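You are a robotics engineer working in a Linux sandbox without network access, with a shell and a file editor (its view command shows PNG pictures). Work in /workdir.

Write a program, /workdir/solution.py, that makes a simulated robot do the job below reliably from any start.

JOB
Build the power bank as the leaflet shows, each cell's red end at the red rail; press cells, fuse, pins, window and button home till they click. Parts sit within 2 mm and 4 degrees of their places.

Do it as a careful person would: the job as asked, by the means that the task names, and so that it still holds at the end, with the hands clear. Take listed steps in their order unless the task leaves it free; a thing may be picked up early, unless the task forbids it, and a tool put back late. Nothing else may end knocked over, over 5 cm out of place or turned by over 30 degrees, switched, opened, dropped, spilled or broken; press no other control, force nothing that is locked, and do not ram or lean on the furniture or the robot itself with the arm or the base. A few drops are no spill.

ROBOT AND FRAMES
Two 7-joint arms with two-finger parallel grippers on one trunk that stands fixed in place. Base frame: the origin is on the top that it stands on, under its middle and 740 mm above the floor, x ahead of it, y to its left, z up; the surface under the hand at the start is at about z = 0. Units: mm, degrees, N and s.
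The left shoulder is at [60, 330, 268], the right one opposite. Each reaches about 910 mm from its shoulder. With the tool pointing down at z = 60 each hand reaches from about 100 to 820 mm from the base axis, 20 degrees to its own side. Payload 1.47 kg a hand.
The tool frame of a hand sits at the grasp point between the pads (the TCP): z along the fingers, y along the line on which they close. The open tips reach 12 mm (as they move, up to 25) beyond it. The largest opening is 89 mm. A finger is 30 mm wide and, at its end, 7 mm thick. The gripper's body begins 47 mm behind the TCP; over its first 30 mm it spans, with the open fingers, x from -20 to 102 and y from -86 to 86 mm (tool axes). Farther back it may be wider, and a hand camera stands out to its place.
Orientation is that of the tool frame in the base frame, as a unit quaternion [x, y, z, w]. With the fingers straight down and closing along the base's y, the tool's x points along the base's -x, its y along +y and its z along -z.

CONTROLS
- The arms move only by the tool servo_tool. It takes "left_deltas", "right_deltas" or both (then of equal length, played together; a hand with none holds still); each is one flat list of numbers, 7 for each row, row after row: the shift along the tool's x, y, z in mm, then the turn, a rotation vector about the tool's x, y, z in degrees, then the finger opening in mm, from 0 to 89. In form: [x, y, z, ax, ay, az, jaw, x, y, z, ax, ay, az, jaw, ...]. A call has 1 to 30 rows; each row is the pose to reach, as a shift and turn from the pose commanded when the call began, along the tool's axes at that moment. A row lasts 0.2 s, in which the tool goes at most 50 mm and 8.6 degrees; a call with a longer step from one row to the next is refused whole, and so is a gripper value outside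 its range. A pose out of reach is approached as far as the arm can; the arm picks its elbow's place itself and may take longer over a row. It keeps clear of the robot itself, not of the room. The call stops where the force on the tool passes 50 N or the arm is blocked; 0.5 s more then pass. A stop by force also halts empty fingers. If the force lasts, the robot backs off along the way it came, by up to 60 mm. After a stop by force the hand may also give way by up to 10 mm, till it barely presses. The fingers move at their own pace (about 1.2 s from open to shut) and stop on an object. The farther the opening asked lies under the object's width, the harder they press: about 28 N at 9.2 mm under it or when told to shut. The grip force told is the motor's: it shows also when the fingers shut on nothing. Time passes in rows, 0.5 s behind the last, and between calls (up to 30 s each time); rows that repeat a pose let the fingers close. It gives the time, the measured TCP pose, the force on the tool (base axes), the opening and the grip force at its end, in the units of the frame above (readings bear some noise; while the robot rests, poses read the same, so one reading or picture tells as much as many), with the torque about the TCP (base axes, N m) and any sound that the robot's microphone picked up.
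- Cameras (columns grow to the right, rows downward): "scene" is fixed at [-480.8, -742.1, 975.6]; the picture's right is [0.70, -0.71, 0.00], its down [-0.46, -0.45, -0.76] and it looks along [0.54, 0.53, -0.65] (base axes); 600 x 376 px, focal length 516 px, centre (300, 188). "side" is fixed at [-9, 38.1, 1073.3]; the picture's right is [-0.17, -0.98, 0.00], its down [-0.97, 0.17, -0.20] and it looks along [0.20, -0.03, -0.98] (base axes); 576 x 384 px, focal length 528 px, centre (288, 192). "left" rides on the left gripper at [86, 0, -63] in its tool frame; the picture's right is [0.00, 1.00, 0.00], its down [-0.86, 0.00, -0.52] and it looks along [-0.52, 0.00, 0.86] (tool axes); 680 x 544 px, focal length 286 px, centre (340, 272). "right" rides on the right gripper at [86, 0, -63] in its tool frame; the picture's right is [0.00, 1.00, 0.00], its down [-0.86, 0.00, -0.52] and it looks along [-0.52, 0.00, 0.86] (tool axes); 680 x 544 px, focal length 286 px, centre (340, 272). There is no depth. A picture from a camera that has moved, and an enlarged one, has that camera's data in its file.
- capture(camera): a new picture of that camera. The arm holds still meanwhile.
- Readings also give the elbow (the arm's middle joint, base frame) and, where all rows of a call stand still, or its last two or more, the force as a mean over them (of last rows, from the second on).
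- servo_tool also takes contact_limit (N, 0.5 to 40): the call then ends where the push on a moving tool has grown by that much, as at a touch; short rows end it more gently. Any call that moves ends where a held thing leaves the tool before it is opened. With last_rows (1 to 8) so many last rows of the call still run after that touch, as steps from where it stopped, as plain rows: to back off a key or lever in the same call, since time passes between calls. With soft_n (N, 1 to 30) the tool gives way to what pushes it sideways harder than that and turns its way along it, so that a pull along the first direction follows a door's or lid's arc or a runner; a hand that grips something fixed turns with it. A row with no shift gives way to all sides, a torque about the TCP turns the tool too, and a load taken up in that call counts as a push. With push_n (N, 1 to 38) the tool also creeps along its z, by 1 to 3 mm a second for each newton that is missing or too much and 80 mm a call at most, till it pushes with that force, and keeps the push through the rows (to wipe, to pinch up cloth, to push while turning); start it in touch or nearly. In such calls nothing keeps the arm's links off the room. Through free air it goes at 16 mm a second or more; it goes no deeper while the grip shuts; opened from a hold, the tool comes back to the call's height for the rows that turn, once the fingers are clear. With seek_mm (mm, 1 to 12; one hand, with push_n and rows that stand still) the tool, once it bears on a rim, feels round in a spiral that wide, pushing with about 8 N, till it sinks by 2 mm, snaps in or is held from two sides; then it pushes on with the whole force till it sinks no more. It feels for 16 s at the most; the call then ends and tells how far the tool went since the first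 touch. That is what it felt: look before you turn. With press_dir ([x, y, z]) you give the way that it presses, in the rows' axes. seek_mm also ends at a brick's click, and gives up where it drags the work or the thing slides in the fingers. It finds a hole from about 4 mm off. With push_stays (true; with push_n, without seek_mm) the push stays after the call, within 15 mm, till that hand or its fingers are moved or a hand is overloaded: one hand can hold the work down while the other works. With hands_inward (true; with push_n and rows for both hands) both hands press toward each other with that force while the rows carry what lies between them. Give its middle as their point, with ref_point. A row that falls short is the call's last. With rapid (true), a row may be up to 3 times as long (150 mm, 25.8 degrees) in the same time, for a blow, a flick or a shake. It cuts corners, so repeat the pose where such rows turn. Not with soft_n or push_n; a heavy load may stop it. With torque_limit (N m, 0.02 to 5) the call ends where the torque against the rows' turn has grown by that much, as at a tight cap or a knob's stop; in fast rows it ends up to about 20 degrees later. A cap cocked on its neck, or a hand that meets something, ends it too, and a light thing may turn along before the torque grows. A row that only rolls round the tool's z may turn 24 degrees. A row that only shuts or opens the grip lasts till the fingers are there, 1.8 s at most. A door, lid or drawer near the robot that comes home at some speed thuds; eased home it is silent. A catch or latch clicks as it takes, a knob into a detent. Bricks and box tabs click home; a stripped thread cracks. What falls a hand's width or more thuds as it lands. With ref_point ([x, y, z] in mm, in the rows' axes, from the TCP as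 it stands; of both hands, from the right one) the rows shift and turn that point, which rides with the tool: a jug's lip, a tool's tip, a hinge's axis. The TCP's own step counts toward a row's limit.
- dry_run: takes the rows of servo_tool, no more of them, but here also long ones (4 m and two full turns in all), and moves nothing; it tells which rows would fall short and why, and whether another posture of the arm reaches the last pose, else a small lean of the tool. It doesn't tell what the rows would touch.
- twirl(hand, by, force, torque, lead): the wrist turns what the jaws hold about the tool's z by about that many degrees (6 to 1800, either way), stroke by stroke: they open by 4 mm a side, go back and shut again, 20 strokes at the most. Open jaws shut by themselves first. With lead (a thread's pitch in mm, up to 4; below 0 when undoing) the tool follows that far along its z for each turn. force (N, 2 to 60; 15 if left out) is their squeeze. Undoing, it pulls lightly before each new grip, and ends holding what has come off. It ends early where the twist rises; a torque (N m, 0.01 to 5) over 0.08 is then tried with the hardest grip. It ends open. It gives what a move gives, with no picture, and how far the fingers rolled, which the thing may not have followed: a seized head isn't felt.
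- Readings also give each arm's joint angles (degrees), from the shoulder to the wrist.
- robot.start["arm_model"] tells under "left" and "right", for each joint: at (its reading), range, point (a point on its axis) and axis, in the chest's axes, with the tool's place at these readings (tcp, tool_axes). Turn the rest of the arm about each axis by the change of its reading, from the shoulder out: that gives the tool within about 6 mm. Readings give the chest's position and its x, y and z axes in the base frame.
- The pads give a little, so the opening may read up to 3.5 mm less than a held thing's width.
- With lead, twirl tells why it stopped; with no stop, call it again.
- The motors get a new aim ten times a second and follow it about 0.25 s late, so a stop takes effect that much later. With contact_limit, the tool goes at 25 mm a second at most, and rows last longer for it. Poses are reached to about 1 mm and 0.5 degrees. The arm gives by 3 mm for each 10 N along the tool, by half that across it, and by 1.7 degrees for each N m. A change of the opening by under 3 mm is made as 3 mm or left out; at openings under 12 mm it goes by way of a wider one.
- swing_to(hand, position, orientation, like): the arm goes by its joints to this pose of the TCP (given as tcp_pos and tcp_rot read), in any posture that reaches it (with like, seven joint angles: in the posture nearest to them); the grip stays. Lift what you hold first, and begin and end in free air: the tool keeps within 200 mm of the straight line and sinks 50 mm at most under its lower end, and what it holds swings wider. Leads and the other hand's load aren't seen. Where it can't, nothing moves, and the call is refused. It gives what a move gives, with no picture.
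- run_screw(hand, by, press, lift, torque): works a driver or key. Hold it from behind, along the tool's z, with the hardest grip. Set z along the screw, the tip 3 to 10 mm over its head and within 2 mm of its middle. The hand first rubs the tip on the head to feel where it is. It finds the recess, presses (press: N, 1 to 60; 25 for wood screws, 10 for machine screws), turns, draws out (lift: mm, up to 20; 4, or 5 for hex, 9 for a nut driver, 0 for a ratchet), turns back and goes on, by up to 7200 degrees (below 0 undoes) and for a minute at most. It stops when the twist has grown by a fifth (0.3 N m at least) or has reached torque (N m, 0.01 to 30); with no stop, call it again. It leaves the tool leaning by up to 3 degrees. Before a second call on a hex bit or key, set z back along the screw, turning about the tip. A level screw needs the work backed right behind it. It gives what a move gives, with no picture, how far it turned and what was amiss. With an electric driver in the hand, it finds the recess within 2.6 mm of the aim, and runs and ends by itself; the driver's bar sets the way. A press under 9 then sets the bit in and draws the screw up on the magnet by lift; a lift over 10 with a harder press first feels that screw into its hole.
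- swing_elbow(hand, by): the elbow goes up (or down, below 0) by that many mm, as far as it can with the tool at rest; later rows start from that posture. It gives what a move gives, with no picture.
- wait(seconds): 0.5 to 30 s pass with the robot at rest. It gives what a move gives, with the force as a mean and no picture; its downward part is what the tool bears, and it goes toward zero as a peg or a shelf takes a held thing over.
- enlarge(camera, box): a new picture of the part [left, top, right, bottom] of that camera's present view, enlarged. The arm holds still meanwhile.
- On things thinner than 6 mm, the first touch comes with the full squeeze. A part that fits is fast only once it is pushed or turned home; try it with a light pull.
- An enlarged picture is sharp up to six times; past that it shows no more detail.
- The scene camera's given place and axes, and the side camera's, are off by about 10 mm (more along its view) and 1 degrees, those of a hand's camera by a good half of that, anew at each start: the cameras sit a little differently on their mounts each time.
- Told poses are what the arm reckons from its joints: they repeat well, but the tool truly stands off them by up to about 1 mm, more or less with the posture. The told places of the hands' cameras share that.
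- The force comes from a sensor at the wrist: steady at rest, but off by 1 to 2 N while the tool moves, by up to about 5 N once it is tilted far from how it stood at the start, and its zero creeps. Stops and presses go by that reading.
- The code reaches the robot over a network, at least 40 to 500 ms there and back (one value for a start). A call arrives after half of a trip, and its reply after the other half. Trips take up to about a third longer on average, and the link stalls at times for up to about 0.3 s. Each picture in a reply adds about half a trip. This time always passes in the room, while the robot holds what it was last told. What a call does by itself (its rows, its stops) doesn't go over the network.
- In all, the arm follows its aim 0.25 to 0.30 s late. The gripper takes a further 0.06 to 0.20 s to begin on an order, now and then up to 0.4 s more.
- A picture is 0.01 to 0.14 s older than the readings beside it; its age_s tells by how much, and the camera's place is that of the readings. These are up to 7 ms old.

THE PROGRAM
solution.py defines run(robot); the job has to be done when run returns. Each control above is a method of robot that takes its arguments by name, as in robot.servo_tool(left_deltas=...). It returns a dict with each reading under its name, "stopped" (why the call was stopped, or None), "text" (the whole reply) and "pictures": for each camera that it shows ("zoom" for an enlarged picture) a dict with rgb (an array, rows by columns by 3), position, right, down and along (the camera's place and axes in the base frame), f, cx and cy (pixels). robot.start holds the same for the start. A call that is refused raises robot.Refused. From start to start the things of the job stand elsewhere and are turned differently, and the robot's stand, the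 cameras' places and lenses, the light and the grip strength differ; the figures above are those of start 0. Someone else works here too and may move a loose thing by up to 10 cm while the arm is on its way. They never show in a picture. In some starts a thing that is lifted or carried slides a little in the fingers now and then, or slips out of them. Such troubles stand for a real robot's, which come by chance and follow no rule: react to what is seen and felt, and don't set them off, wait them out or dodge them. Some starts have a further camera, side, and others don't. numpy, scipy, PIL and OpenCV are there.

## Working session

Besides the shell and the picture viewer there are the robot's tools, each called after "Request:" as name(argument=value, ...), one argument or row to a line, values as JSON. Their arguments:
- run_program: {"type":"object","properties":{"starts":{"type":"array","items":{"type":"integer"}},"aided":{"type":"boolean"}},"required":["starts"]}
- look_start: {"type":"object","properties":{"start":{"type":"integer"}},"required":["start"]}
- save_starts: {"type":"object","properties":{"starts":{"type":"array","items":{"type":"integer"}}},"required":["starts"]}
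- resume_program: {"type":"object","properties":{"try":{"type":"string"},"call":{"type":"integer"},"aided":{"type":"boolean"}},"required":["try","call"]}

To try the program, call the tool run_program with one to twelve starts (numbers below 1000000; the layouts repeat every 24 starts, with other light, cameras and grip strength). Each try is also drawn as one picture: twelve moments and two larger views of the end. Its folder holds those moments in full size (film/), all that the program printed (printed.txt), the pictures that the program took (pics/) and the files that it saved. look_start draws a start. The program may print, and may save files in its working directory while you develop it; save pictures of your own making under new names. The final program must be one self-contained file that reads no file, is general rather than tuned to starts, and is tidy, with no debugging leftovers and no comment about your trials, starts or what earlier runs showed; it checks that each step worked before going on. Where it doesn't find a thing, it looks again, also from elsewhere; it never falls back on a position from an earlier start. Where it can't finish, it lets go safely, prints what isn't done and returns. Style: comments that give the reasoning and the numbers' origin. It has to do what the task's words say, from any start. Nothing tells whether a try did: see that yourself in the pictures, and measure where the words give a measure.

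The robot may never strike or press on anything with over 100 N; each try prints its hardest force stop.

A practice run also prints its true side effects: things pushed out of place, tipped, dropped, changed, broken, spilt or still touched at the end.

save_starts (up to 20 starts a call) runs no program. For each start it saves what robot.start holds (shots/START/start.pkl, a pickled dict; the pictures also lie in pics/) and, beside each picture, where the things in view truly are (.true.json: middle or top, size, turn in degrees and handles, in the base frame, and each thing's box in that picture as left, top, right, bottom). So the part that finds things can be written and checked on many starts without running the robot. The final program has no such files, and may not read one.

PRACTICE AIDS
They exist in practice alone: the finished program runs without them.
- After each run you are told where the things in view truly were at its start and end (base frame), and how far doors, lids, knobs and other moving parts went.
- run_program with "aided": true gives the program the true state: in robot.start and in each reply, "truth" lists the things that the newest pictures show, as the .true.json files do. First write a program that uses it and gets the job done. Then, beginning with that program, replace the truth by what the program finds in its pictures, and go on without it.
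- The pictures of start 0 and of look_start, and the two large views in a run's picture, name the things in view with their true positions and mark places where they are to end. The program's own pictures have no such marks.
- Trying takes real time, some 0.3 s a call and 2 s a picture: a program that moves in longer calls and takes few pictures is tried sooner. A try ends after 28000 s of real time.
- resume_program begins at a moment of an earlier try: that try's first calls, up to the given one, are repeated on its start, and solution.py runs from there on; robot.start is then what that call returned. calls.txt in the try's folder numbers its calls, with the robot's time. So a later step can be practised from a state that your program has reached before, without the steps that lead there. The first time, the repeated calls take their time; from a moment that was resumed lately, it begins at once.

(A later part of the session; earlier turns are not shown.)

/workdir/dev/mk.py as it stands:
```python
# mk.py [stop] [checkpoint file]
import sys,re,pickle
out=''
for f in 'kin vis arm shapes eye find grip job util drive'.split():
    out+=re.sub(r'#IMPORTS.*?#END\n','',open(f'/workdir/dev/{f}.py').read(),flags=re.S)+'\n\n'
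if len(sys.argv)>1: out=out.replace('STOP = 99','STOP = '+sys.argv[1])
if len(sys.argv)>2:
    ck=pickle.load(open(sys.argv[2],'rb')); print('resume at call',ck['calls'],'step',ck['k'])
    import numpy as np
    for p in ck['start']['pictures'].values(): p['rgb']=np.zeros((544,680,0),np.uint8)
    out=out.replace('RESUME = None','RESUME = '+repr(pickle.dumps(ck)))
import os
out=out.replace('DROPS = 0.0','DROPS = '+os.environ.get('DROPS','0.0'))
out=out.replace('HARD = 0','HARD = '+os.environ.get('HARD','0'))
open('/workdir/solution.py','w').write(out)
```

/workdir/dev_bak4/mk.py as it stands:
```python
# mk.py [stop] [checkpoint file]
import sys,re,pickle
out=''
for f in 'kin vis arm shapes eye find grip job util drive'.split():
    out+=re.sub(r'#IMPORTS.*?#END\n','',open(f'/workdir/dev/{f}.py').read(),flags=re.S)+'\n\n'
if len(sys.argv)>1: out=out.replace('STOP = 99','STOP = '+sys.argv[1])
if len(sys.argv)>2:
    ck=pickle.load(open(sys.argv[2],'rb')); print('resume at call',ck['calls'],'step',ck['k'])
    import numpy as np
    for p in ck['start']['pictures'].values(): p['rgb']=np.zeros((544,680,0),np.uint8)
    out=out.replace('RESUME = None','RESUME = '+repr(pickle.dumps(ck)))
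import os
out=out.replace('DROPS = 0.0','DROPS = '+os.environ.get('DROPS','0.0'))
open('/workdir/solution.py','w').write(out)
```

```bash
cd /workdir; cat dev/job.py
```

```text
#IMPORTS
from grip import *
#END

ORDER = ['board', 'torch', 'fuse'] + 6 * ['cell'] + 2 * ['pad'] + ['lid'] + 4 * ['pin'] + ['window', 'button']      # the leaflet's
HAND_OVER, PUT_DOWN = 15.0, 50.0                                    # what these detours cost, beside the grasps' costs
PEEK = 14.0                                                         # so much wider the fingers stand till the camera has seen the part
NUDGES = [(0, 0), (0, 0), (0.7, 0), (-0.7, 0), (0, 0.7), (0, -0.7), (1.2, 0), (-1.2, 0)]     # mm beside a home, for one try after another
# The sides that a part may turn up when it is put down, if not just its top; from the slanted ones it keels over.
RESTS = {'pin': [(1, 0, 0), (-1, 0, 0), (1.2, 0, 1), (-1.2, 0, 1)], 'button': [(1, 0, 0), (-1, 0, 0), (1.2, 0, 1), (-1.2, 0, 1)],
         'cell': [(1, 0, 0), (-1, 0, 0)], 'fuse': [(0, 1, 0), (0, -1, 0), (0, 1.2, 1), (0, -1.2, 1)]}

# A grasp on a lying part, the tool's pose for it, and its pose at the part's home if it goes straight there.
Plan = namedtuple('Plan', 'cost hand width local tool end rough', defaults=(False,))


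def holds(hand, width):
    """Whether the fingers stand as they do on a grip of that width; the pads may give a little."""
    return width - 2.5 < hand.gap < width + 1.2


def capsized(part, up):
    """By how many degrees a part that has to stand upright before it is taken is off that, with this side of it up."""
    return 0.0 if part.name in RESTS else np.degrees(np.arccos(np.clip(up[2], -1, 1)))


def cramped(T):
    """By how many mm the homes of a case at T are nearer to the mast's bar or an arm's foot than an upright hand allows."""
    spots = apply(inv(T), [(55, 0, 0), (60, 330, 0), (60, -330, 0)])[:, :2]
    return ((112, 125, 125) - np.linalg.norm(np.maximum(np.abs(spots) - CORNERS[-1], 0), axis=1)).max()


class Job(Bench):
    """Builds the power bank."""

    def __init__(self, robot):
        super().__init__(robot)
        self.seats = {}                                             # the parts that are in, and their poses in the case
        self.tried_case = np.eye(4)                                 # where the case was at the last attempt to move it
        self.width = 0.0                                            # of the grip on the part that is held
        self.homeward = {}                                          # for each hand, its ways to set in the part that is next
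        self.drop = 0.0                                             # how far over its home this part may be let go
        self.lay = UP                                               # the side that it had up when it was taken
        self.put_downs = 0                                          # how often it has been put down

    # ---- planning

    def obstacles(self, part):
        """All that the fingers must keep clear of. A thing that was seen a mm too low is still no lower than the table."""
        things = [(thing.solids, shift(z=max(0, -apply(thing.T, thing.points)[:, 2].min())) @ thing.T)
                  for thing in self.things if thing.local is not None and thing is not part]
        return things + ARM_FEET + WALL + [(LEAFLET, self.leaflet)]

    def walls(self, part):
        """What stands in the way of a part that lies down: the obstacles without the trays' floors."""
        return [(solids[solids in (PARTS_TRAY, LID_TRAY):], T) for solids, T in self.obstacles(part)]

    def efforts(self, hand, runs, **how):
        """How hard it is for the hand to go through each of these runs of poses; inf where it can't."""
        best = np.full(len(runs), np.inf)
        for first in range(0, len(runs), 40):
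            cost, run, _ = hand.postures(runs[first:first + 40], tries=12, **{'other': np.array(PARKED[hand.other.name]), **how})
            np.minimum.at(best, first + run, 0.1 * cost)
        return best

    def in_reach(self, hand, ways):
        """The ways that this hand can go, with its effort added to their costs."""
        found = []
        for width in {w.grasps.width for w in ways}:
            these = sorted((w for w in ways if w.grasps.width == width), key=lambda w: w.costs.min())[:120]
            tools, picking = [w.tools[w.costs.argmin()] for w in these], these[0].home is None
            runs = [run_to(T) if picking else [shift(z=50) @ T, T] for T in tools]
            efforts = self.efforts(hand, runs, jaw=opening(width))
            found += [w._replace(costs=w.costs + effort) for w, effort in zip(these, efforts) if np.isfinite(effort)]
        return found

    def homes(self, part):
        """The homes that are still free for such a part."""
        taken = [seat for other, seat in self.seats.items() if other.name == part.name]
        return [home for home in FITTINGS[part.name].homes if all(distance(home, seat) > 1 for seat in taken)]

    def endings(self, part, choice, hands):
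        """For each of these hands, the ways to set the part into the case by these grasps. Any corner will do for a
        pin; cells and pads go in one beside the other."""
        homes = self.homes(part)[:4 if part.name == 'pin' else 1]
        ways = placings(part, choice, self.case.T, homes, self.drop, self.known(part) + ARM_FEET)
        return {hand: self.in_reach(hand, ways) for hand in hands}

    def takings(self, part, giver, grasps):
        """The grasps by which the other hand can take the part over from these and set it in, with each pair's cost."""
        return [(end.grasps, HAND_OVER + end.costs + end.grasps.costs + sharing(grasps, end.grasps))
                for end in self.homeward[giver.other] if gives(part, grasps) and upright(end.grasps)]

    def plans(self, part, choice, detour):
        """The plans for taking up the part where it lies by these grasps, the best first. detour: the cost of putting it
        down again; for that, a capsized part is best taken from as near its top as can be."""
        useful = [grasps for grasps in choice if np.isfinite(detour) or gives(part, grasps)
                  or any(end.grasps is grasps for ends in self.homeward.values() for end in ends)]
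        picks, plans = pickings(part, useful, self.obstacles(part)), []
        for hand in self.rig.arms:
            for pick in self.in_reach(hand, picks):
                grasps = pick.grasps
                onward = [(detour + 0.5 * capsized(part, -grasps.local[0, 2, :3]), None)]
                onward += [(end.costs, end) for end in self.homeward[hand] if end.grasps is grasps]
                onward += [(costs.min(axis=1), None) for _, costs in self.takings(part, hand, grasps)]
                costs, end = min(((pick.costs + costs, end) for costs, end in onward), key=lambda option: option[0].min())
                k = costs.argmin()
                if np.isfinite(costs[k]):
                    luck = self.random.uniform(0, 8 * part.misses)  # after a miss another grasp should get its turn
                    plans.append(Plan(costs[k] + luck, hand, grasps.width, grasps.local[k], pick.tools[k], end and end.tools[k], grasps.rough))
        return sorted(plans, key=lambda plan: plan.cost)

    def outlook(self, part, T, detour=np.inf):
        """What it would cost to bring the part home if it lay at T."""
        before = part.hand, part.local
        part.put(T)
        plans = self.plans(part, all_grasps(part), detour)
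        part.hand, part.local = before
        return plans[0].cost if plans else 3 * PUT_DOWN + 0.5 * capsized(part, T[2, :3])

    def set_out(self, part, plans):
        """Bring a hand over the part by the best plan that there is a way for. A posture from which the part can be
        carried home in a straight line comes first: that is low and gentle, and a swing is neither."""
        options = []
        for plan in plans[:10]:
            run = run_to(plan.tool)
            options.append((plan.cost + 4, plan, run))
            if plan.end is not None:
                run = run + [between(run[0], shift(z=50) @ plan.end, share) for share in np.linspace(0, 1, 8)]
                if np.isfinite(self.efforts(plan.hand, [run], jaw=opening(plan.width))[0]):
                    options.append((plan.cost, plan, run))
        options.sort(key=lambda option: option[0])
        print('plan', [(round(float(c), 1), p.hand.name, round(float(p.width), 1), len(r)) for c, p, r in options[:5]], 'picks', len(plans), {h.name: len(e) for h, e in self.homeward.items()})  #DEV
        for _, plan, run in options[:8]:
            with contextlib.suppress(NoWay):
                plan.hand.other.park()
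                plan.hand.rise()
                plan.hand.set_jaw(opening(plan.width))
                plan.hand.travel(run)
                return plan
        raise NoWay(f'no hand can get at the {part.name}')

    # ---- taking and letting go

    def note(self, what, hand):  #DEV
        brief(self.rig.reply, hand.name, f'{what} #{self.rig.calls}')  #DEV

    def close_on(self, part, hand, width, local, rough=False):
        """Shut the hand on the part, which it then holds about as planned: the pads centre it and square it up."""
        truly = inv(hand.T) @ part.T
        hand.set_jaw(max(width - 3, 0) if part.name == 'pad' else 0)
        self.note('closed', hand)  #DEV
        if not (3.5 < hand.gap < width + 1.2 if rough else holds(hand, width)):
            hand.set_jaw(opening(width))
            raise Failed(f'the {hand.name} hand missed the {part.name}')
        off = apply(truly, part.middle * (0, 0, 1)) - apply(local, part.middle * (0, 0, 1))
        part.hand, part.local, self.width = hand, shift(off[0], 0, off[2]) @ local, width
        hand.load = spheres_round(part)

    def let_go(self, part):
        hand = part.hand
        part.put(part.T)
        hand.load = []
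        hand.set_jaw(opening(self.width))
        self.note('let go', hand)  #DEV
        hand.rise()

    def approach(self, hand, T, short=1.5, step=8.0):
        """Go to T, ready to stop at a touch; whether it got to within so many mm."""
        hand.line(T, step=step, contact_limit=5)
        self.note(f'approach {(inv(T) @ hand.T)[:3, 3]}', hand)  #DEV
        return distance(hand.T, T) < short

    def hover(self, part, hand):
        """Place the part once more from the posture in which the hand will meet it: the arm's errors differ with that."""
        pic, known = hand.picture(around(apply(part.T, part.points), 8)), self.known(part)
        prior = stiffness((0.8, 0.8, 0.4), np.array((0.5, 0.5, 1.5)) / (1 + part.radius / 50))
        merit, T = part.judge(part.T, [pic], prior, known, (2.5, 1.5, 0.8, 0.5))
        print('hover', part.name, round(merit, 2), offset_of(T, part.T) * (1, 1, 1, 57, 57, 57), 'lean', np.degrees(np.arccos(min(1, -hand.T[2, 2]))).round(), pic.name[:4])  #DEV
        if merit < SURE:
            raise Failed(f'the {part.name} is not under the hand')
        part.put(T)

    def take(self, part, plans):
        """Close a hand on a lying part by one of these plans; whether it has a true grasp rather than a rough one."""
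        TAG[0] = 'pick_' + part.name  #DEV
        _, hand, width, local, tool, end, rough = self.set_out(part, plans)
        print('grasp', hand.name, width, local[:3, 3], local[:3, 2], 'ROUGH' * rough, 'foot', foot_room(tool[None], opening(width)))  #DEV
        part.put(tool @ local)                                      # a round part is turned about its axis to suit the grasp
        hand.open_wide([opening(width) + PEEK])
        self.hover(part, hand)
        # A grasp that isn't the last may be as deep as the fingers get, which counts for much on a thin part.
        (high, tool), deeper = run_to(part.T @ inv(local)), 1.2 if end is None else 0
        hand.line(high @ shift(z=3), jaw=opening(width))
        if not (self.approach(hand, tool @ shift(z=-9)) and self.approach(hand, tool @ shift(z=deeper), 1.5 + deeper, step=3)):
            hand.line(high)
            raise Failed(f'the fingers met something at the {part.name}')
        self.close_on(part, hand, width, local, rough)
        return not rough

    def pick(self, part, plans):
        """Take a part up. It is put down again at once if its pose in the fingers is unsure, and so is a lid that lay on
        the case: what is under it has to be looked at."""
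        ready = not (part is self.lid and self.covered())
        ready &= self.take(part, plans)
        self.lay, hand = part.T[2, :3], part.hand
        hand.lift(15, step=6)
        hand.rise()
        part.misses = 0
        if not ready:
            self.put_down(part)

    def strokes(self, part, rests, tools, costs, steps):
        """From these poses of the shut hand on or behind a part: for every third of the steps, the cheapest way to take it
        that far, as (which step, cost, hand, tool poses)."""
        things, costs, tightest = self.obstacles(part), costs + 10 * (1 + tools[:, 2, 2]), np.zeros(len(costs))
        for k, step in enumerate(steps):
            move, ok = step + 3 * unit(steps[-1]) * (k and not rests), np.isfinite(costs + tightest)
            if not ok.any():
                return
            tightest[ok] = np.maximum(tightest[ok], crowding(shift(*move - rests * EZ) @ tools[ok], 0, things))
            sums = costs + tightest
            best = [i for i in np.argsort(sums)[:25] if np.isfinite(sums[i])]
            if best and k in range(3, len(steps), 3):
                runs = [[*run_to(tools[i]), shift(*move) @ tools[i]] for i in best]
                for hand in self.rig.arms:
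                    totals = sums[best] + self.efforts(hand, runs, jaw=0)
                    if np.isfinite(totals.min()):
                        yield k, totals.min(), hand, runs[totals.argmin()]

    def draggings(self, part):
        """The ways to move a part along the table with the shut fingers, from behind or resting on it, as
        (cost, hand, whether they rest on it, tool poses), best first. It should end in the open, and never go toward an
        arm's foot or the side wall beside it: the corner between those is out of all reach."""
        things, walls, skin, options = self.obstacles(part), self.walls(part), apply(part.T, part.skin), []
        on_top, foot = pressings(part, things, self.random), FEET[int(part.place[1] < 0)]
        for angle in range(0, 360, 30):
            steps = np.arange(0, 37, 4)[:, None] * turn(EZ, angle)[:, 0]
            if np.linalg.norm(part.place - foot) < 140 and (unit(steps[1]) @ unit(part.place - foot) < -0.2 or steps[-1, 1] > max(385 - part.place[1], 1)):
                continue
            room = gaps(skin + steps[:, None] + 0.7 * EZ, walls, 25)
            steps = steps[np.logical_and.accumulate((room > np.minimum(room[:, :1], 0.5) - 0.8).all(axis=0))]
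            if len(steps) <= 3:
                continue
            found = [(rests, *stroke) for rests, starts in ((True, on_top), (False, pushings(part, angle, things, self.random)))
                     for stroke in self.strokes(part, rests, *starts, steps)]
< truncated lines 247-455 >
...lids, poses, [pic], lattice(9, 1.5), 1.5, known)[0][1]
            merit, T = max((case.judge(T, [pic], stiffness((3, 3, 0.8), (0.15, 0.15, 2)), known) for T in starts), key=lambda f: f[0])
        print('case', 'near' * near, round(merit, 2), (offset_of(T, case.T) * (1, 1, 1, 57, 57, 57))[[0, 1, 2, 5]], pic.name[:4])  #DEV
        if merit < (0.3 if near else SURE):
            raise Failed('the case is not where it was')
        case.put(T)

    def bear_down(self, hand, goal, force):
        """Lower the hand to the goal, or till a part clicks or pushes back with that force, and ease off there.
        The arm gives sideways under a load, so each step takes back how far it has slid and yields to the drag."""
        clicks, idle = self.rig.clicks, hand.read('force')
        self.approach(hand, goal, step=2.5)
        for _ in range(24 if force else 0):
            push, missing = hand.read('force') - idle, (goal - hand.T)[:3, 3]
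            print('   push', -missing, push)  #DEV
            if self.rig.clicks > clicks or push[2] > force or missing[2] > -0.7:
                break
            dx, dy, _ = 0.7 * missing + 0.1 * push
            hand.servo([shift(dx, dy, -1.5) @ hand.aim], bearing=True)
        deepest = hand.T
        for _ in range(5):
            push = hand.read('force') - idle
            if push[2] < 3:
                break
            hand.servo([shift(*push * (0.15, 0.15, 0.4)) @ hand.aim], bearing=True)        # the arm's own give
            print('   ease', (hand.T - deepest)[:3, 3], (hand.aim - hand.T)[:3, 3], hand.read('force') - idle)  #DEV
        hand.aim = hand.T
        return deepest

    def install(self, part, seat, drop):
        """Carry the part over its home, look at both in one picture, and set it in."""
        hand, fitting = part.hand, FITTINGS[part.name]
        TAG[0] = 'set_' + part.name  #DEV

        def tool(height):
            return self.case.T @ shift(z=height) @ seat @ inv(part.local)

        hand.other.park()
        high = self.above(hand, tool(0))
        aside = self.case.T[:3, 1] * 95 * np.sign(self.case.T[:3, 1] @ (1, hand.chain.side, 0)) * (part.name == 'lid')    # it would hide the case
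        hand.travel_any([[shift(*side * aside) @ high, high, tool(drop)] for side in ((1, -1, 0.5, -0.5) if aside.any() else (0,))])
        pic = hand.picture(around(np.vstack([apply(t.T, t.points) for t in (self.case, part)]), 8))
        self.check_hold(part, pic)
        self.sight_case(pic)
        hand.line(self.above(hand, tool(0)))
        clicks = self.rig.clicks
        for nudge in NUDGES:
            if not self.approach(hand, tool(fitting.entry + 6)):
                raise Failed(f'the {part.name} met something over the case')
            pic = hand.picture(around(apply(part.T, part.points), 22))
            self.check_hold(part, pic)
            if part.name != 'lid':
                self.sight_case(pic, near=True)
            aside = shift(*self.case.T[:3, :2] @ nudge)
            hand.line(aside @ tool(fitting.entry + 2.5))
            deepest = self.bear_down(hand, aside @ tool(drop if drop else -1), fitting.force)
            over = (inv(self.case.T) @ deepest @ part.local - seat)[:3, 3]
            print('set', part.name, 'nudge', nudge, 'drop', round(drop, 1), 'over', over)  #DEV
            if self.rig.clicks > clicks or over[2] < max(drop + 1.2, fitting.sunk):
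                break
            hand.line(shift(z=fitting.entry + 5 - over[2]) @ hand.aim)
        else:
            raise Failed(f'the {part.name} does not go in')
        self.let_go(part)
        part.clicked = self.rig.clicks > clicks
        self.finish(part, seat, hand)

    def press(self, part, seat, hand):
        """Press the part with the shut finger tips, which stand side by side along the case. Returns the hand that did.
        A part that bears their full force at the height of its home has clicked before, as in a fall."""
        x, y, z = seat[:3, 3]
        outward = 2 * np.sign(x) * (part.name == 'pin')             # the lid's side is higher than the pin
        top = (x + outward, y, z + FITTINGS[part.name].top + tip_reach(0))
        runs = [run_to(self.case.T @ pose(down(yaw), top)) for yaw in (90, -90)]
        efforts = np.array([self.efforts(h, runs, jaw=0) for h in (hand, hand.other)]) + [[0], [20]]
        hand, (high, tool) = (hand, hand.other)[efforts.argmin() // 2], runs[efforts.argmin() % 2]
        hand.other.park()
        hand.set_jaw(0)
        hand.travel([high, tool])
        hand.line(shift(z=FITTINGS[part.name].entry + 5) @ tool)
        clicks = self.rig.clicks
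        deepest = self.bear_down(hand, shift(z=-2.5) @ tool, 32)
        part.clicked = self.rig.clicks > clicks or abs(deepest[2, 3] - tool[2, 3]) < 1
        hand.line(shift(z=8) @ hand.aim, step=8)
        hand.rise()
        return hand

    def at_home(self, part, seat, pics, height=0.0):
        """How well the pictures show the part at its seat, or up to that high over it."""
        known = self.known(part)
        starts = [self.case.T @ shift(z=z) @ seat for z in np.arange(0, height + 1, 2)]
        merit, T = max((part.judge(T, pics, stiffness(0.5, 1.5), known, (1.5, 1, 0.6, 0.5)) for T in starts), key=lambda f: f[0])
        print('home', part.name, round(merit, 2), offset_of(inv(self.case.T) @ T, seat) * (1, 1, 1, 57, 57, 57), pics[-1].name[:4])  #DEV
        return merit

    def review(self, part, seat, hand, height=0.0):
        """Look whether a part that was let go is at its seat: from where the hand is and, if in doubt, from two sides."""
        TAG[0] = 'ver_' + part.name  #DEV
        part.put(self.case.T @ seat)
        hand.open_wide()
        pic = hand.picture(around(apply(self.case.T, self.case.points), 8))
        if part.name != 'lid':                                      # it hides the case
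            self.sight_case(pic)
        if self.at_home(part, seat, [pic], height) < GOOD and self.at_home(part, seat, self.close_ups(part.place, part.radius + 20), height) < GOOD - 0.1:
            raise Failed(f'the {part.name} is not at its place')

    def finish(self, part, seat, hand):
        """See that the part sits right, and press it till it clicks if it is of that kind."""
        fitting = FITTINGS[part.name]
        for _ in range(3):
            if part.clicked or not fitting.top:
                break
            self.review(part, seat, hand, fitting.sunk)
            hand = self.press(part, seat, hand)
        if fitting.top and not part.clicked:
            raise Failed(f'the {part.name} does not click')
        self.review(part, seat, hand)
        self.seat(part, seat)

    def seat_under(self, part):
        """The free home that a part has fallen into, so that at most it needs pressing; or None."""
        fitting, points = FITTINGS[part.name], apply(inv(self.case.T) @ part.T, part.points)
        aside, above = (2.8, fitting.entry - 0.7) if fitting.top else (1.7, 1.7)
        for seat in [home @ spin(EZ, angle) for home in self.homes(part) for angle in range(0, 360, part.period or 4)]:
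            off = points - apply(seat, part.points)
            if np.linalg.norm(off[:, :2], axis=1).max() < aside and off[:, 2].max() < above and part is not self.lid:
                return seat
        return None

    def seat(self, part, seat):
        """Count the part as a piece of the case or, with no seat, as a loose thing again."""
        if seat is None:
            part.put(self.case.T @ self.seats.pop(part))
            self.things.append(part)
        else:
            self.seats[part] = seat
            self.things.remove(part)
        self.case.solids = CASE + [s.placed(T, 1.0 if p.name == 'lid' else 0.3) for p, T in self.seats.items() for s in p.solids]

    def audit(self):
        """Before the lid hides them: see that the parts that only lie in the case are still at their places."""
        TAG[0] = 'audit'  #DEV
        pics = self.close_ups(self.case.place, 90)
        self.sight_case(pics[-1])
        for part, seat in list(self.seats.items()):
            if not FITTINGS[part.name].top:
                self.seat(part, None)
                if self.at_home(part, seat, pics) < GOOD and self.at_home(part, seat, self.close_ups(part.place, part.radius + 20)) < GOOD - 0.1:
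                    raise Failed(f'the {part.name} has left its place')
                self.seat(part, seat)

    # ---- the whole job

    def proceed(self, part):
        """With the part in a hand: set it in, or else hand it over, or else put it down to take it anew."""
        hand, held = part.hand, Grasps(self.width, part.local[None], np.zeros(1))
        ends = sorted(self.endings(part, [held], [hand])[hand], key=lambda end: end.costs[0])[:3]
        takings = sorted(self.takings(part, hand, held), key=lambda taking: taking[1].min())[:2]
        options = [(end.costs[0], self.install, (end.home, end.drops[0])) for end in ends]
        options += [(costs.min(), self.hand_over, (grasps.width, grasps.local[costs.argmin()])) for grasps, costs in takings]
        options.append((PUT_DOWN * (1 + self.put_downs), self.put_down, ()))
        for cost, step, arguments in sorted(options, key=lambda option: option[0]):
            if np.isfinite(cost) and part.hand is hand:
                print('proceed', step.__name__, round(cost, 1))  #DEV
                with contextlib.suppress(NoWay):
                    return step(part, *arguments)
        raise Failed(f'there is no way on with the {part.name}')

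    def missing(self):
        """The names of the parts that aren't in yet, in their order."""
        names = list(ORDER)
        for part in self.seats:
            names.remove(part.name)
        return names

    def fetch(self, part):
        """Take the part up, by a rough grasp if no true one gets at it, or else drag it into the open."""
        for self.drop in np.add(FITTINGS[part.name].drop, (0, 7)):  # one that jumped out may have its neighbours in the way
            self.homeward = self.endings(part, all_grasps(part), self.rig.arms)
            if any(self.homeward.values()):
                break
        else:
            raise NoWay(f'no hand can bring the {part.name} home')
        detour = PUT_DOWN * (1 + self.put_downs)
        plans = self.plans(part, all_grasps(part), detour)
        if not plans or plans[0].cost > 2 * PUT_DOWN or part.misses > 1:
            plans = sorted(plans + self.plans(part, rough_grasps(part, self.random), detour), key=lambda plan: plan.cost)
        part.misses += 1
        best = plans[0].cost if plans and part.misses % 4 else np.inf                      # after three misses grasps won't do
        if best > detour + 80 and (options := self.draggings(part)) and options[0][0] < best:
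            self.drag(part, options)
        else:
            self.pick(part, plans)
            part.tries = -1                                         # once it is in the open, it keeps its turn

    def advance(self):
        """Do the next thing that brings a part nearer to its home."""
        if self.case.local is None:
            raise Failed('the case is not to be seen')
        for part in self.things:
            if part.hand:
                return self.proceed(part)
        name = self.missing()[0]
        if cramped(self.case.T) > 0 and distance(self.case.T, self.tried_case) > 20:
            self.tried_case = self.case.T
            self.move_case()
        seen = [thing for thing in self.things if thing.name == name and thing.local is not None]
        if not seen:
            raise Failed(f'no {name} is to be seen')
        if name == 'lid' and not self.covered():
            self.audit()
        part = min(seen, key=lambda thing: (not self.over_case(thing.place), thing.tries))     # what fell on the case is in the way
        part.tries += 1
        self.inspect(part)
        seat = self.seat_under(part)
        if seat is not None and (part.clicked or part.misses % 3 < 2):
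            print('IN SEAT', part.name)  #DEV
            part.misses += 1
            hand = min(self.rig.arms, key=lambda hand: hand.parked)
            return self.finish(part, seat, hand if part.clicked or not FITTINGS[part.name].top else self.press(part, seat, hand))
        self.fetch(part)

    def recover(self, slipped, failures):
        """Empty the hands, lift them clear and find out anew where things are. What fell is first sought where it fell."""
        for part in self.things:
            if part.hand and part.hand.load:
                self.put_down(part)
            elif part.hand:
                hand = part.hand
                part.lose()
                hand.set_jaw(opening(self.width))
        for hand in self.rig.arms:
            hand.rise()
        name = self.missing()[0]
        lost = [part for part in self.things if part.name == name and part.local is None and part.last is not None]
        if slipped and self.case.local is not None and all([self.hunt(part, part.last) for part in lost]):
            return
        self.survey(min(20 * failures, 50), name)
        for part in lost:
            places = [part.last + self.random.normal(0, min(12 * failures, 50), 3)]
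            places += [apply(self.case.T, (x, 0, 0)) for x in (-55, 55) if failures and self.case.local is not None]
            for place in places:
                if part.local is None:
                    self.hunt(part, place)

    def fit_next(self):
        """Bring one more part to its home, whatever it takes. Slips come by chance, and don't count as failures."""
        self.put_downs, failures, trouble, count = 0, 0, None, len(self.seats)
        for _ in range(70):
            try:
                if trouble:
                    self.recover(isinstance(trouble, Slipped), max(failures - 1, 0))
                trouble = None
                self.advance()
            except Failed as failure:
                print('SLIPPED' if isinstance(failure, Slipped) else 'FAILED', failure, self.rig.calls)  #DEV
                trouble, failures = failure, failures + (not isinstance(failure, Slipped))
                if failures > 10:
                    raise
            if len(self.seats) > count:
                return
        raise Failed('no headway')

    def build(self):
        self.calibrate()
        self.survey()
        while self.missing():
            self.fit_next()

    def leave(self):
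        """Lay down what is still held, and take both hands away from the work."""
        for part in 3 * self.things:
            if part.hand and part.hand.load:
                with contextlib.suppress(Failed):
                    self.put_down(part)
        for hand in self.rig.arms:
            with contextlib.suppress(Failed):
                hand.park()


def run(robot):
    job = Job(robot)
    try:
        job.build()
    except Failed as failure:
        print(f"Not finished, as {failure}. Not fitted: {', '.join(job.missing())}.")
    finally:
        job.leave()
```

```bash
cd /workdir; sed -n 245,460p dev/job.py
```

```text
            found = [(rests, *stroke) for rests, starts in ((True, on_top), (False, pushings(part, angle, things, self.random)))
                     for stroke in self.strokes(part, rests, *starts, steps)]
            for k in {stroke[1] for stroke in found}:
                T = shift(*steps[k]) @ part.T
                after = self.outlook(part, T, PUT_DOWN) + 25 - room[:, k].min() + 2 * max(125 - np.linalg.norm(foot - T[:3, 3]), 0)
                after += 0.1 * k - 0.3 * steps[k] @ unit((300, 100, 0) - part.place) + self.random.uniform(0, 5 * part.misses)
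                options += [(cost + after, hand, rests, run) for rests, end, cost, hand, run in found if end == k]
        return sorted(options, key=lambda option: option[0])

    def drag(self, part, options):
        """Move a part that no grasp gets at into the open."""
        TAG[0] = 'drag_' + part.name  #DEV
        for _, hand, rests, run in options[:8]:
            with contextlib.suppress(NoWay):
                hand.other.park()
                hand.rise()
                hand.set_jaw(0)
                hand.travel(run)
                break
        else:
            raise NoWay(f'no hand can get at the {part.name}')
        (_, tool, end), before = run, part.place
        print('drag', part.name, hand.name, 'top' if rests else 'push', round(options[0][0]), before, (end - tool)[:3, 3], tool[:3, 2], tool[:3, 0], 'foot', foot_room(np.array([tool, end]), 0))  #DEV
        hand.open_wide([35, 20])
        self.hover(part, hand)
        hand.set_jaw(0)
        tool, move = shift(*part.place - before) @ tool, (end - tool)[:3, 3]
        hand.line(run_to(tool)[0] @ shift(z=3))
        if rests:
            self.approach(hand, shift(z=4) @ tool)
            reached = self.bear_down(hand, shift(z=-3) @ tool, 0)[2, 3] < tool[2, 3] + 3
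        else:
            reached = self.approach(hand, tool @ shift(z=-9)) and self.approach(hand, tool, 6, step=3)
        if not reached:
            raise Failed(f'the fingers met something at the {part.name}')
        hand.line(shift(*move - 1.2 * rests * EZ) @ hand.aim, step=2, contact_limit=7)       # 1.2 mm of give press with 4 N
        self.note('dragged', hand)  #DEV
        part.put(shift(*(hand.T - tool)[:2, 3]) @ part.T)
        if not rests:
            hand.line(shift(*-4 * unit(move)) @ hand.aim)
        hand.lift(10, step=5)

    def check_hold(self, part, pic):
        """Set right where the part is in the fingers. It may have slid along the pads or turned between them."""
        hand, tool = part.hand, part.hand.T
        if not holds(hand, self.width):
            raise Slipped(f'the {part.name} has turned in the fingers')

        def judged(T, mm, degrees):
            return part.judge(T, [pic], stiffness((mm, 0.1, mm), (0.4, degrees, 0.4), tool), (), (1.5, 1, 0.6, 0.5))

        told_truth(self, part, TAG[0])  #DEV
        merit, T = judged(part.T, 1.5 if part.name in ('pin', 'button') else 0.4, 1)       # a round head tells its distance well
        pivot = tool @ shift(z=tip_reach(self.width) - 5)
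        poses = [pivot @ spin(EY, a) @ inv(pivot) @ part.T for a in np.linspace(-1, 1, 13) * min(30, 900 / part.radius)]
        slides = lattice(10, 1) @ tool[:3, [0, 2, 1]].T
        other, slid = max((judged(T, 1.5, 4) for _, T in match(part.solids, poses, [pic], slides, 0.8)[:4]), key=lambda f: f[0])
        print('hold', part.name, round(merit, 2), (offset_of(inv(tool) @ T, part.local) * (1, 1, 1, 57, 57, 57))[::2 if 0 else 1][[0, 2, 4]], 'or', round(other, 2), (offset_of(inv(tool) @ slid, part.local) * (1, 1, 1, 57, 57, 57))[[0, 2, 4]], 'gap', hand.gap, pic.name[:4])  #DEV
        if other > merit + 0.3:
            part.put(slid, hand)
            hand.load = spheres_round(part)
            raise Slipped(f'the {part.name} has slid in the fingers')
        part.put(T, hand)

    # ---- from hand to hand

    def meetings(self, part, taker):
        """Poses of the part in the air at which its holder and the other hand could both have it."""
        side, ahead = part.hand.chain.side, part.local[2, :3]                              # ahead: the giver's z on the part
        half = np.degrees(np.arccos(np.clip(-ahead[2], -1, 1))) / 2
        across, middle = unit(ahead + EZ), unit(ahead - EZ) if half < 80 else EX
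        pair = np.column_stack([np.cross(across, middle), across, middle])
        pitches = (0, -20, 20) if half < 80 else range(0, 360, 45)
        return [pose(turn(EZ, yaw) @ turn(EY, pitch) @ np.diag([side, -side, -1]) @ pair.T, (x, y, z))
                for x, y, z in ((300, 0, 110), (330, 0, 190)) for yaw in (0, -25, 25) for pitch in pitches]

    def hand_over(self, part, width, local):
        giver, taker = part.hand, part.hand.other
        TAG[0] = 'give_' + part.name  #DEV
        taker.park()
        taker.set_jaw(opening(width) + PEEK)
        poses = self.meetings(part, taker)
        efforts = self.efforts(giver, [[T @ inv(part.local)] for T in poses], floor=CLUTTER_TOP)
        efforts += self.efforts(taker, [[T @ inv(local) @ shift(z=-back) for back in (60, 0)] for T in poses], floor=CLUTTER_TOP, other=False)
        if np.isinf(efforts.min()):
            raise NoWay('the hands cannot meet')
        giver.travel([poses[efforts.argmin()] @ inv(part.local)])
        self.check_hold(part, giver.picture(around(apply(part.T, part.points), 12)))
        taker.travel([part.T @ inv(local) @ shift(z=-back) for back in (60, 25, 0)], near=True)
        # The giver's fingers are large and well known: they show the taker's camera how the two arms' reckonings differ.
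        # That holds across its view; along it, their size in the picture tells less than the arms do.
        tips = [s.placed(inv(part.local)) for s in fingers(round(giver.gap, 1))]
        T, pics = part.T, []
        for back in (60, 22):
            taker.line(T @ inv(local) @ shift(z=-back))
            pics.append(taker.picture(around(apply(T, part.points), 22)))
            pics[-1].screens.pop()
            if len(pics) == 1:
                T = match(part.solids + tips, [T], pics, lattice(8, 1.6) @ pics[0].T[:3, :3].T, 1.5)[0][1]
            view = frame(pics[-1].T[:3, 0], part.place - pics[-1].eye)
            T, share = fit(part.solids + tips, T, pics, stiffness((1.5, 1.5, 0.03), 0.5, view), middle=part.T)
            print('meet', round(share, 2), offset_of(T, part.T) * (1, 1, 1, 57, 57, 57))  #DEV
        seen, share = fit(part.solids, T, pics, stiffness((0.5, 0.5, 0.8), 1, view), (1.2, 0.8, 0.5), [(tips, T)])
        print('meet part', round(share, 2), offset_of(seen, T) * (1, 1, 1, 57, 57, 57))  #DEV
        if share < 0.25:
            taker.line(taker.aim @ shift(z=-50))
            raise Failed(f'the {part.name} is not seen in the other hand')
        taker.set_jaw(opening(width))
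        before = part.local, self.width
        try:
            if not self.approach(taker, seen @ inv(local), 2, step=5):
                raise Failed('the hands met too early')
            part.put(seen)
            self.close_on(part, taker, width, local)
        except Failed:
            part.hand, (part.local, self.width) = giver, before
            taker.line(taker.aim @ shift(z=-60))
            raise
        giver.load = []
        giver.set_jaw(before[1] + 16)
        giver.line(giver.aim @ shift(z=-70))
        self.note('given', taker)  #DEV

    def clearings(self, part):
        """The three spots, on the table or in a tray, that have the most room round them and are handy for both arms."""
        spots = lattice(400, 10) + (290, 0, 0)
        spots = spots[np.abs(spots[:, 0] - 290) < 95]
        spots[:, 2] = [self.level_at(spot) for spot in spots]
        merit = gaps(spots[:, None] + EZ, self.walls(part), part.radius + 35).min(axis=0) - 0.06 * np.linalg.norm(spots - (300, 0, 0), axis=1)
        found = []
        for _ in range(3):
            found.append(spots[merit.argmax()])
            merit[np.linalg.norm(spots - found[-1], axis=1) < 70] = -np.inf
        return found

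    def put_down(self, part):
        """Lay a held part down so that it can be taken anew by a better grasp."""
        hand, things, walls = part.hand, self.obstacles(part), self.walls(part)
        TAG[0] = 'put_' + part.name  #DEV
        held, ways = Grasps(self.width, part.local[None], np.zeros(1)), []
        spots, ups = self.clearings(part), RESTS.get(part.name, [UP] if self.lay[2] > -0.5 else FLANKS)
        for spot in spots:
            for up, yaw in [(up, yaw) for up in (*ups, self.lay) for yaw in range(0, 360, 30)]:
                T = pose(turn(EZ, yaw) @ resting(up)) @ shift(*-part.middle)
                T = shift(*spot - EZ * apply(T, part.points)[:, 2].min()) @ T
                room = gaps(apply(T, part.skin)[None] + EZ, walls, 10).min()
                if room > 2 and (found := settings(held, np.eye(4), T, 12, things, 55)):
                    ways.append(found._replace(costs=found.costs + 10 - room + (angle_between(T, part.levelled(T, 0)) + capsized(part, up)) / 3))
        options = []
        for found in sorted(self.in_reach(hand, ways), key=lambda w: w.costs[0] + self.random.uniform(0, 6))[:30]:
            if len(options) < 8 or min(options)[0] > found.costs[0] + PUT_DOWN:
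                rest = part.levelled(found.home, apply(found.home, part.points)[:, 2].min())
                options.append((found.costs[0] + self.outlook(part, rest), len(options), shift(z=found.drops[0] - 0.5) @ found.tools[0]))
        tools = [tool for *_, tool in sorted(options)[:4]]
        print('put down', part.name, len(ways), [(round(float(c)), t[:3, 3].round().tolist()) for c, _, t in sorted(options)[:3]])  #DEV
        plumb = [pose(down(yaw)) for yaw in range(0, 360, 90)]      # failing those, it falls the last few mm as it is held
        tools += [shift(*spot + EZ * (2 - hand.lowest(T))) @ T for spot in spots[:2] for T in plumb]
        hand.other.park()
        tool = tools[hand.travel_any([[self.above(hand, tool), tool] for tool in tools])]
        self.approach(hand, tool)
        self.put_downs += 1
        self.let_go(part)

    # ---- into the case

    def above(self, hand, tool):
        """The pose straight over this one in which the hand and its load clear everything on the table."""
        return shift(z=CLUTTER_TOP + 12 - hand.lowest(tool)) @ tool

    def move_case(self):
        """Slide the case the least way to where a hand can come straight down on all its homes."""
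        case, things = self.case, self.obstacles(self.case)
        self.inspect(case)
        rim = np.vstack([np.linspace(*ends, 50) for ends in box((-104, 104), (-41, 41), (3, 9)).ends])
        goals = [shift(*step) @ case.T @ spin(EZ, angle) for step in lattice(100, 10) for angle in (0, -12, 12, -24, 24)]
        costs = [max(cramped(T) + 20, 0) + 0.1 * distance(T, case.T) + 0.3 * angle_between(T, case.T) for T in goals]
        options = []
        for k in np.argsort(costs)[:250]:
            room = gaps(np.array([apply(between(case.T, goals[k], share), rim) for share in np.linspace(0, 1, 7)]), things, 20).min(axis=0)
            if room.min() > min(room[0], 2) - 0.5 and cramped(goals[k]) < cramped(case.T) - 5:
                options.append((costs[k] + 20 - room[-1], k))
        picks = pickings(case, all_grasps(case), things)
        for _, k in sorted(options)[:6]:
            plans = []
            for hand in self.rig.arms:
                for pick in self.in_reach(hand, picks):
                    ends = goals[k] @ np.linalg.inv(pick.grasps.local)
                    sums = pick.costs + crowding(ends, pick.grasps.width, things)
                    i = sums.argmin()
                    cost = sums[i] + self.efforts(hand, [[pick.tools[i], ends[i]]], jaw=89)[0]
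                    plans += [Plan(cost, hand, pick.grasps.width, pick.grasps.local[i], pick.tools[i], ends[i])] * bool(np.isfinite(cost))
            if plans:
                print('move case', round(cramped(case.T)), round(cramped(goals[k])), (goals[k] - case.T)[:3, 3], round(angle_between(goals[k], case.T)))  #DEV
                self.take(case, sorted(plans, key=lambda plan: plan.cost))
                hand, end = case.hand, goals[k] @ inv(case.local)
                try:
                    hand.servo([shift(z=1.5) @ T for T in hand.steps(hand.aim, end, 5)], contact_limit=15)
                    self.approach(hand, shift(z=-1.5) @ hand.aim)
                finally:
                    self.let_go(case)
                return self.inspect(case)

    def sight_case(self, pic, near=False):
        """Set the case's pose right by this picture. It is light, and every push shifts it by some mm. A near picture
        shows too little of it to tell more than a fine shift."""
        case, known = self.case, self.known(self.case)
        if near:
            merit, T = case.judge(case.T, [pic], stiffness((0.6, 0.6, 0.3), 0.05), known)
        else:
            poses = [case.T @ spin(EZ, a) for a in (0, -2, 2)]
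            starts = case.T, match(case.solids, poses, [pic], lattice(9, 1.5), 1.5, known)[0][1]
            merit, T = max((case.judge(T, [pic], stiffness((3, 3, 0.8), (0.15, 0.15, 2)), known) for T in starts), key=lambda f: f[0])
        print('case', 'near' * near, round(merit, 2), (offset_of(T, case.T) * (1, 1, 1, 57, 57, 57))[[0, 1, 2, 5]], pic.name[:4])  #DEV
        if merit < (0.3 if near else SURE):
            raise Failed('the case is not where it was')
        case.put(T)
```

```bash
cd /workdir; cp -r dev dev_bak5; python3 dev/mk.py; cat dev/util.py dev/drive.py dev/sm.py
```

```text
import pickle,time,builtins,os
np.set_printoptions(precision=2,suppress=True,linewidth=200)
_log=open('log.txt','w')
def print(*a,**k): builtins.print(*a,**k,file=_log,flush=True)
KNOWN=('clock','left_','right_','chest','left joints','right joints')
def brief(r,h,tag=''):
    t=[l for l in r['text'].split('\n') if not l.startswith(KNOWN)]
    print(tag,round(r['clock'],1),h,r[h+'_tcp_pos'],'F',r[h+'_force'],'gap',r[h+'_finger_gap'],r[h+'_finger_force'],t or '')
_n=[0]; TAG=['']
def keep(hand,shot,pic):
    _n[0]+=1; name=f'p{_n[0]:03d}_{hand.name[0]}_{TAG[0]}'
    d={k:v for k,v in shot.items() if k!='rgb'}; d.update(tool=pic.tool,mount=hand.mount,told=hand.told_mount,gap=hand.gap,oT=hand.other.T,ogap=hand.other.gap,hand=hand.name)
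    pickle.dump(d,open(name+'.pkl','wb')); cv2.imwrite(name+'.png',shot['rgb'][...,::-1]); pic.name=name
    if resource.getrusage(0).ru_maxrss>480000: print('MEMORY',resource.getrusage(0).ru_maxrss); os._exit(3)
import resource,signal
signal.alarm(5000); cv2.setNumThreads(1)
SWINGS=[]
def told_truth(job,part,tag):
    tr=job.rig.truth
    if not tr: return
    want={'case':'power bank case','lid':'power bank lid','pad':'cell pad','cell':'round cell','pin':'corner pin','torch':'torch module','fuse':'flat fuse','board':'socket board'}.get(part.name)
    c=[t for t in tr if t['name']==want or want is None and part.name in t['name']]
    if not c: return print('truth',tag,part.name,'none',set(t['name'] for t in tr))
    t=min(c,key=lambda t:np.linalg.norm(part.place-t['centre'])); tool=part.hand.T
    print('truth',tag,part.name,'off',tool[:3,:3].T@(t['centre']-part.place),'tilt',t['tilt'],round(np.degrees(np.arccos(np.clip(part.T[2,2],-1,1)))),'yaw',t['yaw'],round(np.degrees(np.arctan2(part.T[1,0],part.T[0,0]))),'g',(-tool[2,:3]).round(1))
def dump(job,part,pics,place,reach):
    pickle.dump(dict(name=part.name,pics=[p.name for p in pics],place=place,reach=reach,seats=[(p.name,s) for p,s in job.seats.items()],
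        things=[(t.name,None if t is part else t.T) for t in job.things],leaflet=job.leaflet),open(f'fall_{pics[0].name[:4]}.pkl','wb'))
RESUME = None
STOP = 99
def checkpoint(job):
    k = len(job.seats)
    hands = {h.name: dict(mount=h.mount, told_mount=h.told_mount, jaw=h.jaw, aim=h.aim, parked=h.parked) for h in job.rig.arms}
    start = {k: v for k, v in job.rig.first.items() if k != 'pictures'}
    start['pictures'] = {h: job.rig.first['pictures'][h] for h in hands}
    pickle.dump(dict(start=start, hands=hands, leaflet=(job.leaflet, job.leaflet_score), k=k, calls=job.rig.calls, seats=[(p.name, s) for p, s in job.seats.items()],
                     things=[(t.name, t.local) for t in job.things]), open(f'ck{k}.pkl', 'wb'))
    pickle.dump(SWINGS, open('swings.pkl', 'wb'))
    print(f'==== {k} {(job.missing() + ["end"])[0]} call {job.rig.calls} clock {job.rig.reply["clock"]:.0f} real {time.time() - T0:.0f} cpu {time.process_time():.0f} rss {resource.getrusage(0).ru_maxrss // 1000}')
T0 = time.time()
class Proxy:
    def __init__(s, robot, start): s._r, s.start = robot, start
    def __getattr__(s, k): return getattr(s._r, k)
DROPS = 0.0
def sabotage(job):
    """practice only: let parts fall over the case, to exercise the recovery"""
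    rng = np.random.default_rng(int(abs(job.rig.first['right_tcp_pos'][0]) * 10 + job.rig.first['pictures']['left']['f'] * 100 + len(job.seats)))
    sight, done = job.sight_case, set()
    def sight_case(pic, near=False):
        part = next((t for t in job.things if t.hand), None)
        if part and not near and len(job.seats) not in done:
            done.add(len(job.seats))
            if rng.random() < DROPS:
                hand = part.hand
                size = rng.choice([0.15, 1, 1, 2])
                if part.name == 'lid': hand.line(shift(*(job.case.T[:3, 3] - part.place) * (1, 1, 0)) @ hand.aim)
                T = shift(*rng.normal(0, 8 * size, 2), 4) @ hand.aim @ moved(np.eye(4), np.r_[0, 0, 0, rng.normal(0, (0.12 if part.radius < 25 else 0.04) * size, 3)])
                if hand.glide([T]):
                    print('SABOTAGE', part.name, size, part.place)
                    load, hand.load = hand.load, []
                    jaw = hand.jaw
                    hand.set_jaw(job.width + 10)
                    hand.set_jaw(jaw)
                    hand.load = load
                    hand.set_jaw(jaw)
        return sight(pic, near)
    job.sight_case = sight_case
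HARD = 0
def hard(job):
    """practice only: fetch the parts by the arm's foot first"""
    checkpoint(job)
    for part in [t for t in job.things if t.local is not None and t.radius < 40 and (np.linalg.norm(t.place - FEET[0]) < 130 or t.name == 'fuse' and t.place[1] > 70)]:
        print('==== 0', part.name, 'call', job.rig.calls, part.place); job.put_downs = 0
        for _ in range(9):
            try:
                if part.local is None: job.hunt(part, part.last)
                job.inspect(part); job.fetch(part)
                if part.hand: job.put_down(part)
                if job.put_downs: break
            except Failed as f:
                print('FAILED', f, job.rig.calls)
                if part.hand: part.lose()
                for h in job.rig.arms: h.rise()
        else: print('FAILED for good')
    print('==== 0 end call', job.rig.calls)
def run(robot):
    import traceback
    try:
        if RESUME:
            ck = pickle.loads(RESUME)
            job = Job(Proxy(robot, ck['start']))
            job.rig.first, job.rig.reply, job.rig.calls = ck['start'], robot.start, ck['calls']
            for h in job.rig.arms: h.__dict__.update(ck['hands'][h.name])
            job.leaflet, job.leaflet_score = ck['leaflet']
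            for name, s in ck['seats']: job.seat(next(t for t in job.things if t.name == name), s)
            rest = list(job.things)
            for name, T in ck['things']: t = next(t for t in rest if t.name == name); rest.remove(t); t.put(T)
        else:
            job = Job(robot); job.rig.first = robot.start
            job.calibrate(); job.survey()
        sabotage(job)
        if HARD: return hard(job)
        while job.missing() and len(job.seats) < STOP:
            checkpoint(job)
            job.fit_next()
        checkpoint(job)
        job.leave()
    except Exception:
        print(traceback.format_exc()); builtins.print(traceback.format_exc()[-200:])
# sm.py run... : one line a step
import sys,re,glob
for run in [d for a in sys.argv[1:] for d in sorted(glob.glob(f'/workdir/runs/{a}*'))]:
    log=re.sub(r'np.float64\(([^)]*)\)',r'\1',open(run+'/log.txt').read()); print('#',run.split('/')[-1], re.findall(r'FAILED.*',log.split('==== ')[0]) or '')
    for b in log.split('==== ')[1:]:
        h=b.split(); o=f'{h[0]} {h[1][:3]} c{h[3]}:'; mx=0; n=0
        for l in b.splitlines()[1:]:
            w=l.split(); f=[float(x) for x in re.findall(r'-?\d+\.\d*',l)]
            if not w: continue
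            if w[0]=='push': mx=max(mx,f[5]); n+=1; last=f; continue
            if n: o+=f' ({n}:{mx:.0f}N z{last[2]:.1f}'+(f' xy{max(abs(last[0]),abs(last[1])):.0f}' if max(abs(last[0]),abs(last[1]))>1.5 else '')+')'; n=mx=0
            if w[0]=='inspect': o+=f' i{f[0]*100:.0f}'
            elif w[0]=='plan': o+=(' '+re.findall(r"'(.)",l)[0].upper()+f'{f[0]:.0f}') if f else ' NOPLAN'
            elif w[0] in('SABOTAGE','SLIPPED','drag','IN'): o+=' ['+w[0][:4]+']'
            elif w[0]=='grasp' and 'ROUGH' in l: o+='(rough)'
            elif w[0]=='hover' and f[0]<.7: o+=f' hov{f[0]*100:.0f}'
            elif w[0]=='proceed' and w[1]!='install': o+=' '+w[1].upper()
            elif w[0]=='hold' and (f[0]<.55 or f[4]>f[0]+.06): o+=f' hold{f[0]*100:.0f}/{f[4]*100:.0f}[{f[5]:.0f},{f[6]:.0f},{f[7]:.0f}]{w[-1]}'
            elif w[0]=='case' and (f[0]<.55 or max(abs(f[1]),abs(f[2]))>2.5): o+=f' case{f[0]*100:.0f}[{f[1]:.0f},{f[2]:.0f}]'
            elif w[0]=='set': o+=f' o{f[-1]:.1f}'
            elif w[0]=='home' and f[0]<.72: o+=f' home{f[0]*100:.0f}{w[-1]}'
            elif w[0]=='!!': o+=' *' if "['heard: snap'] None" in l else ' !!'+l[3:150].replace('the held thing left the tool; the commanded pose is now the measured one','LEFT').replace('servo_tool','')
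            elif w[0] in('FAILED','SLID','gone','Traceback','SWING','MEMORY'): o+=' <'+l[:60].strip()+'>' if w[0]!='SWING' else ''
        print(o[:int(__import__('os').environ.get('W',420))])
```

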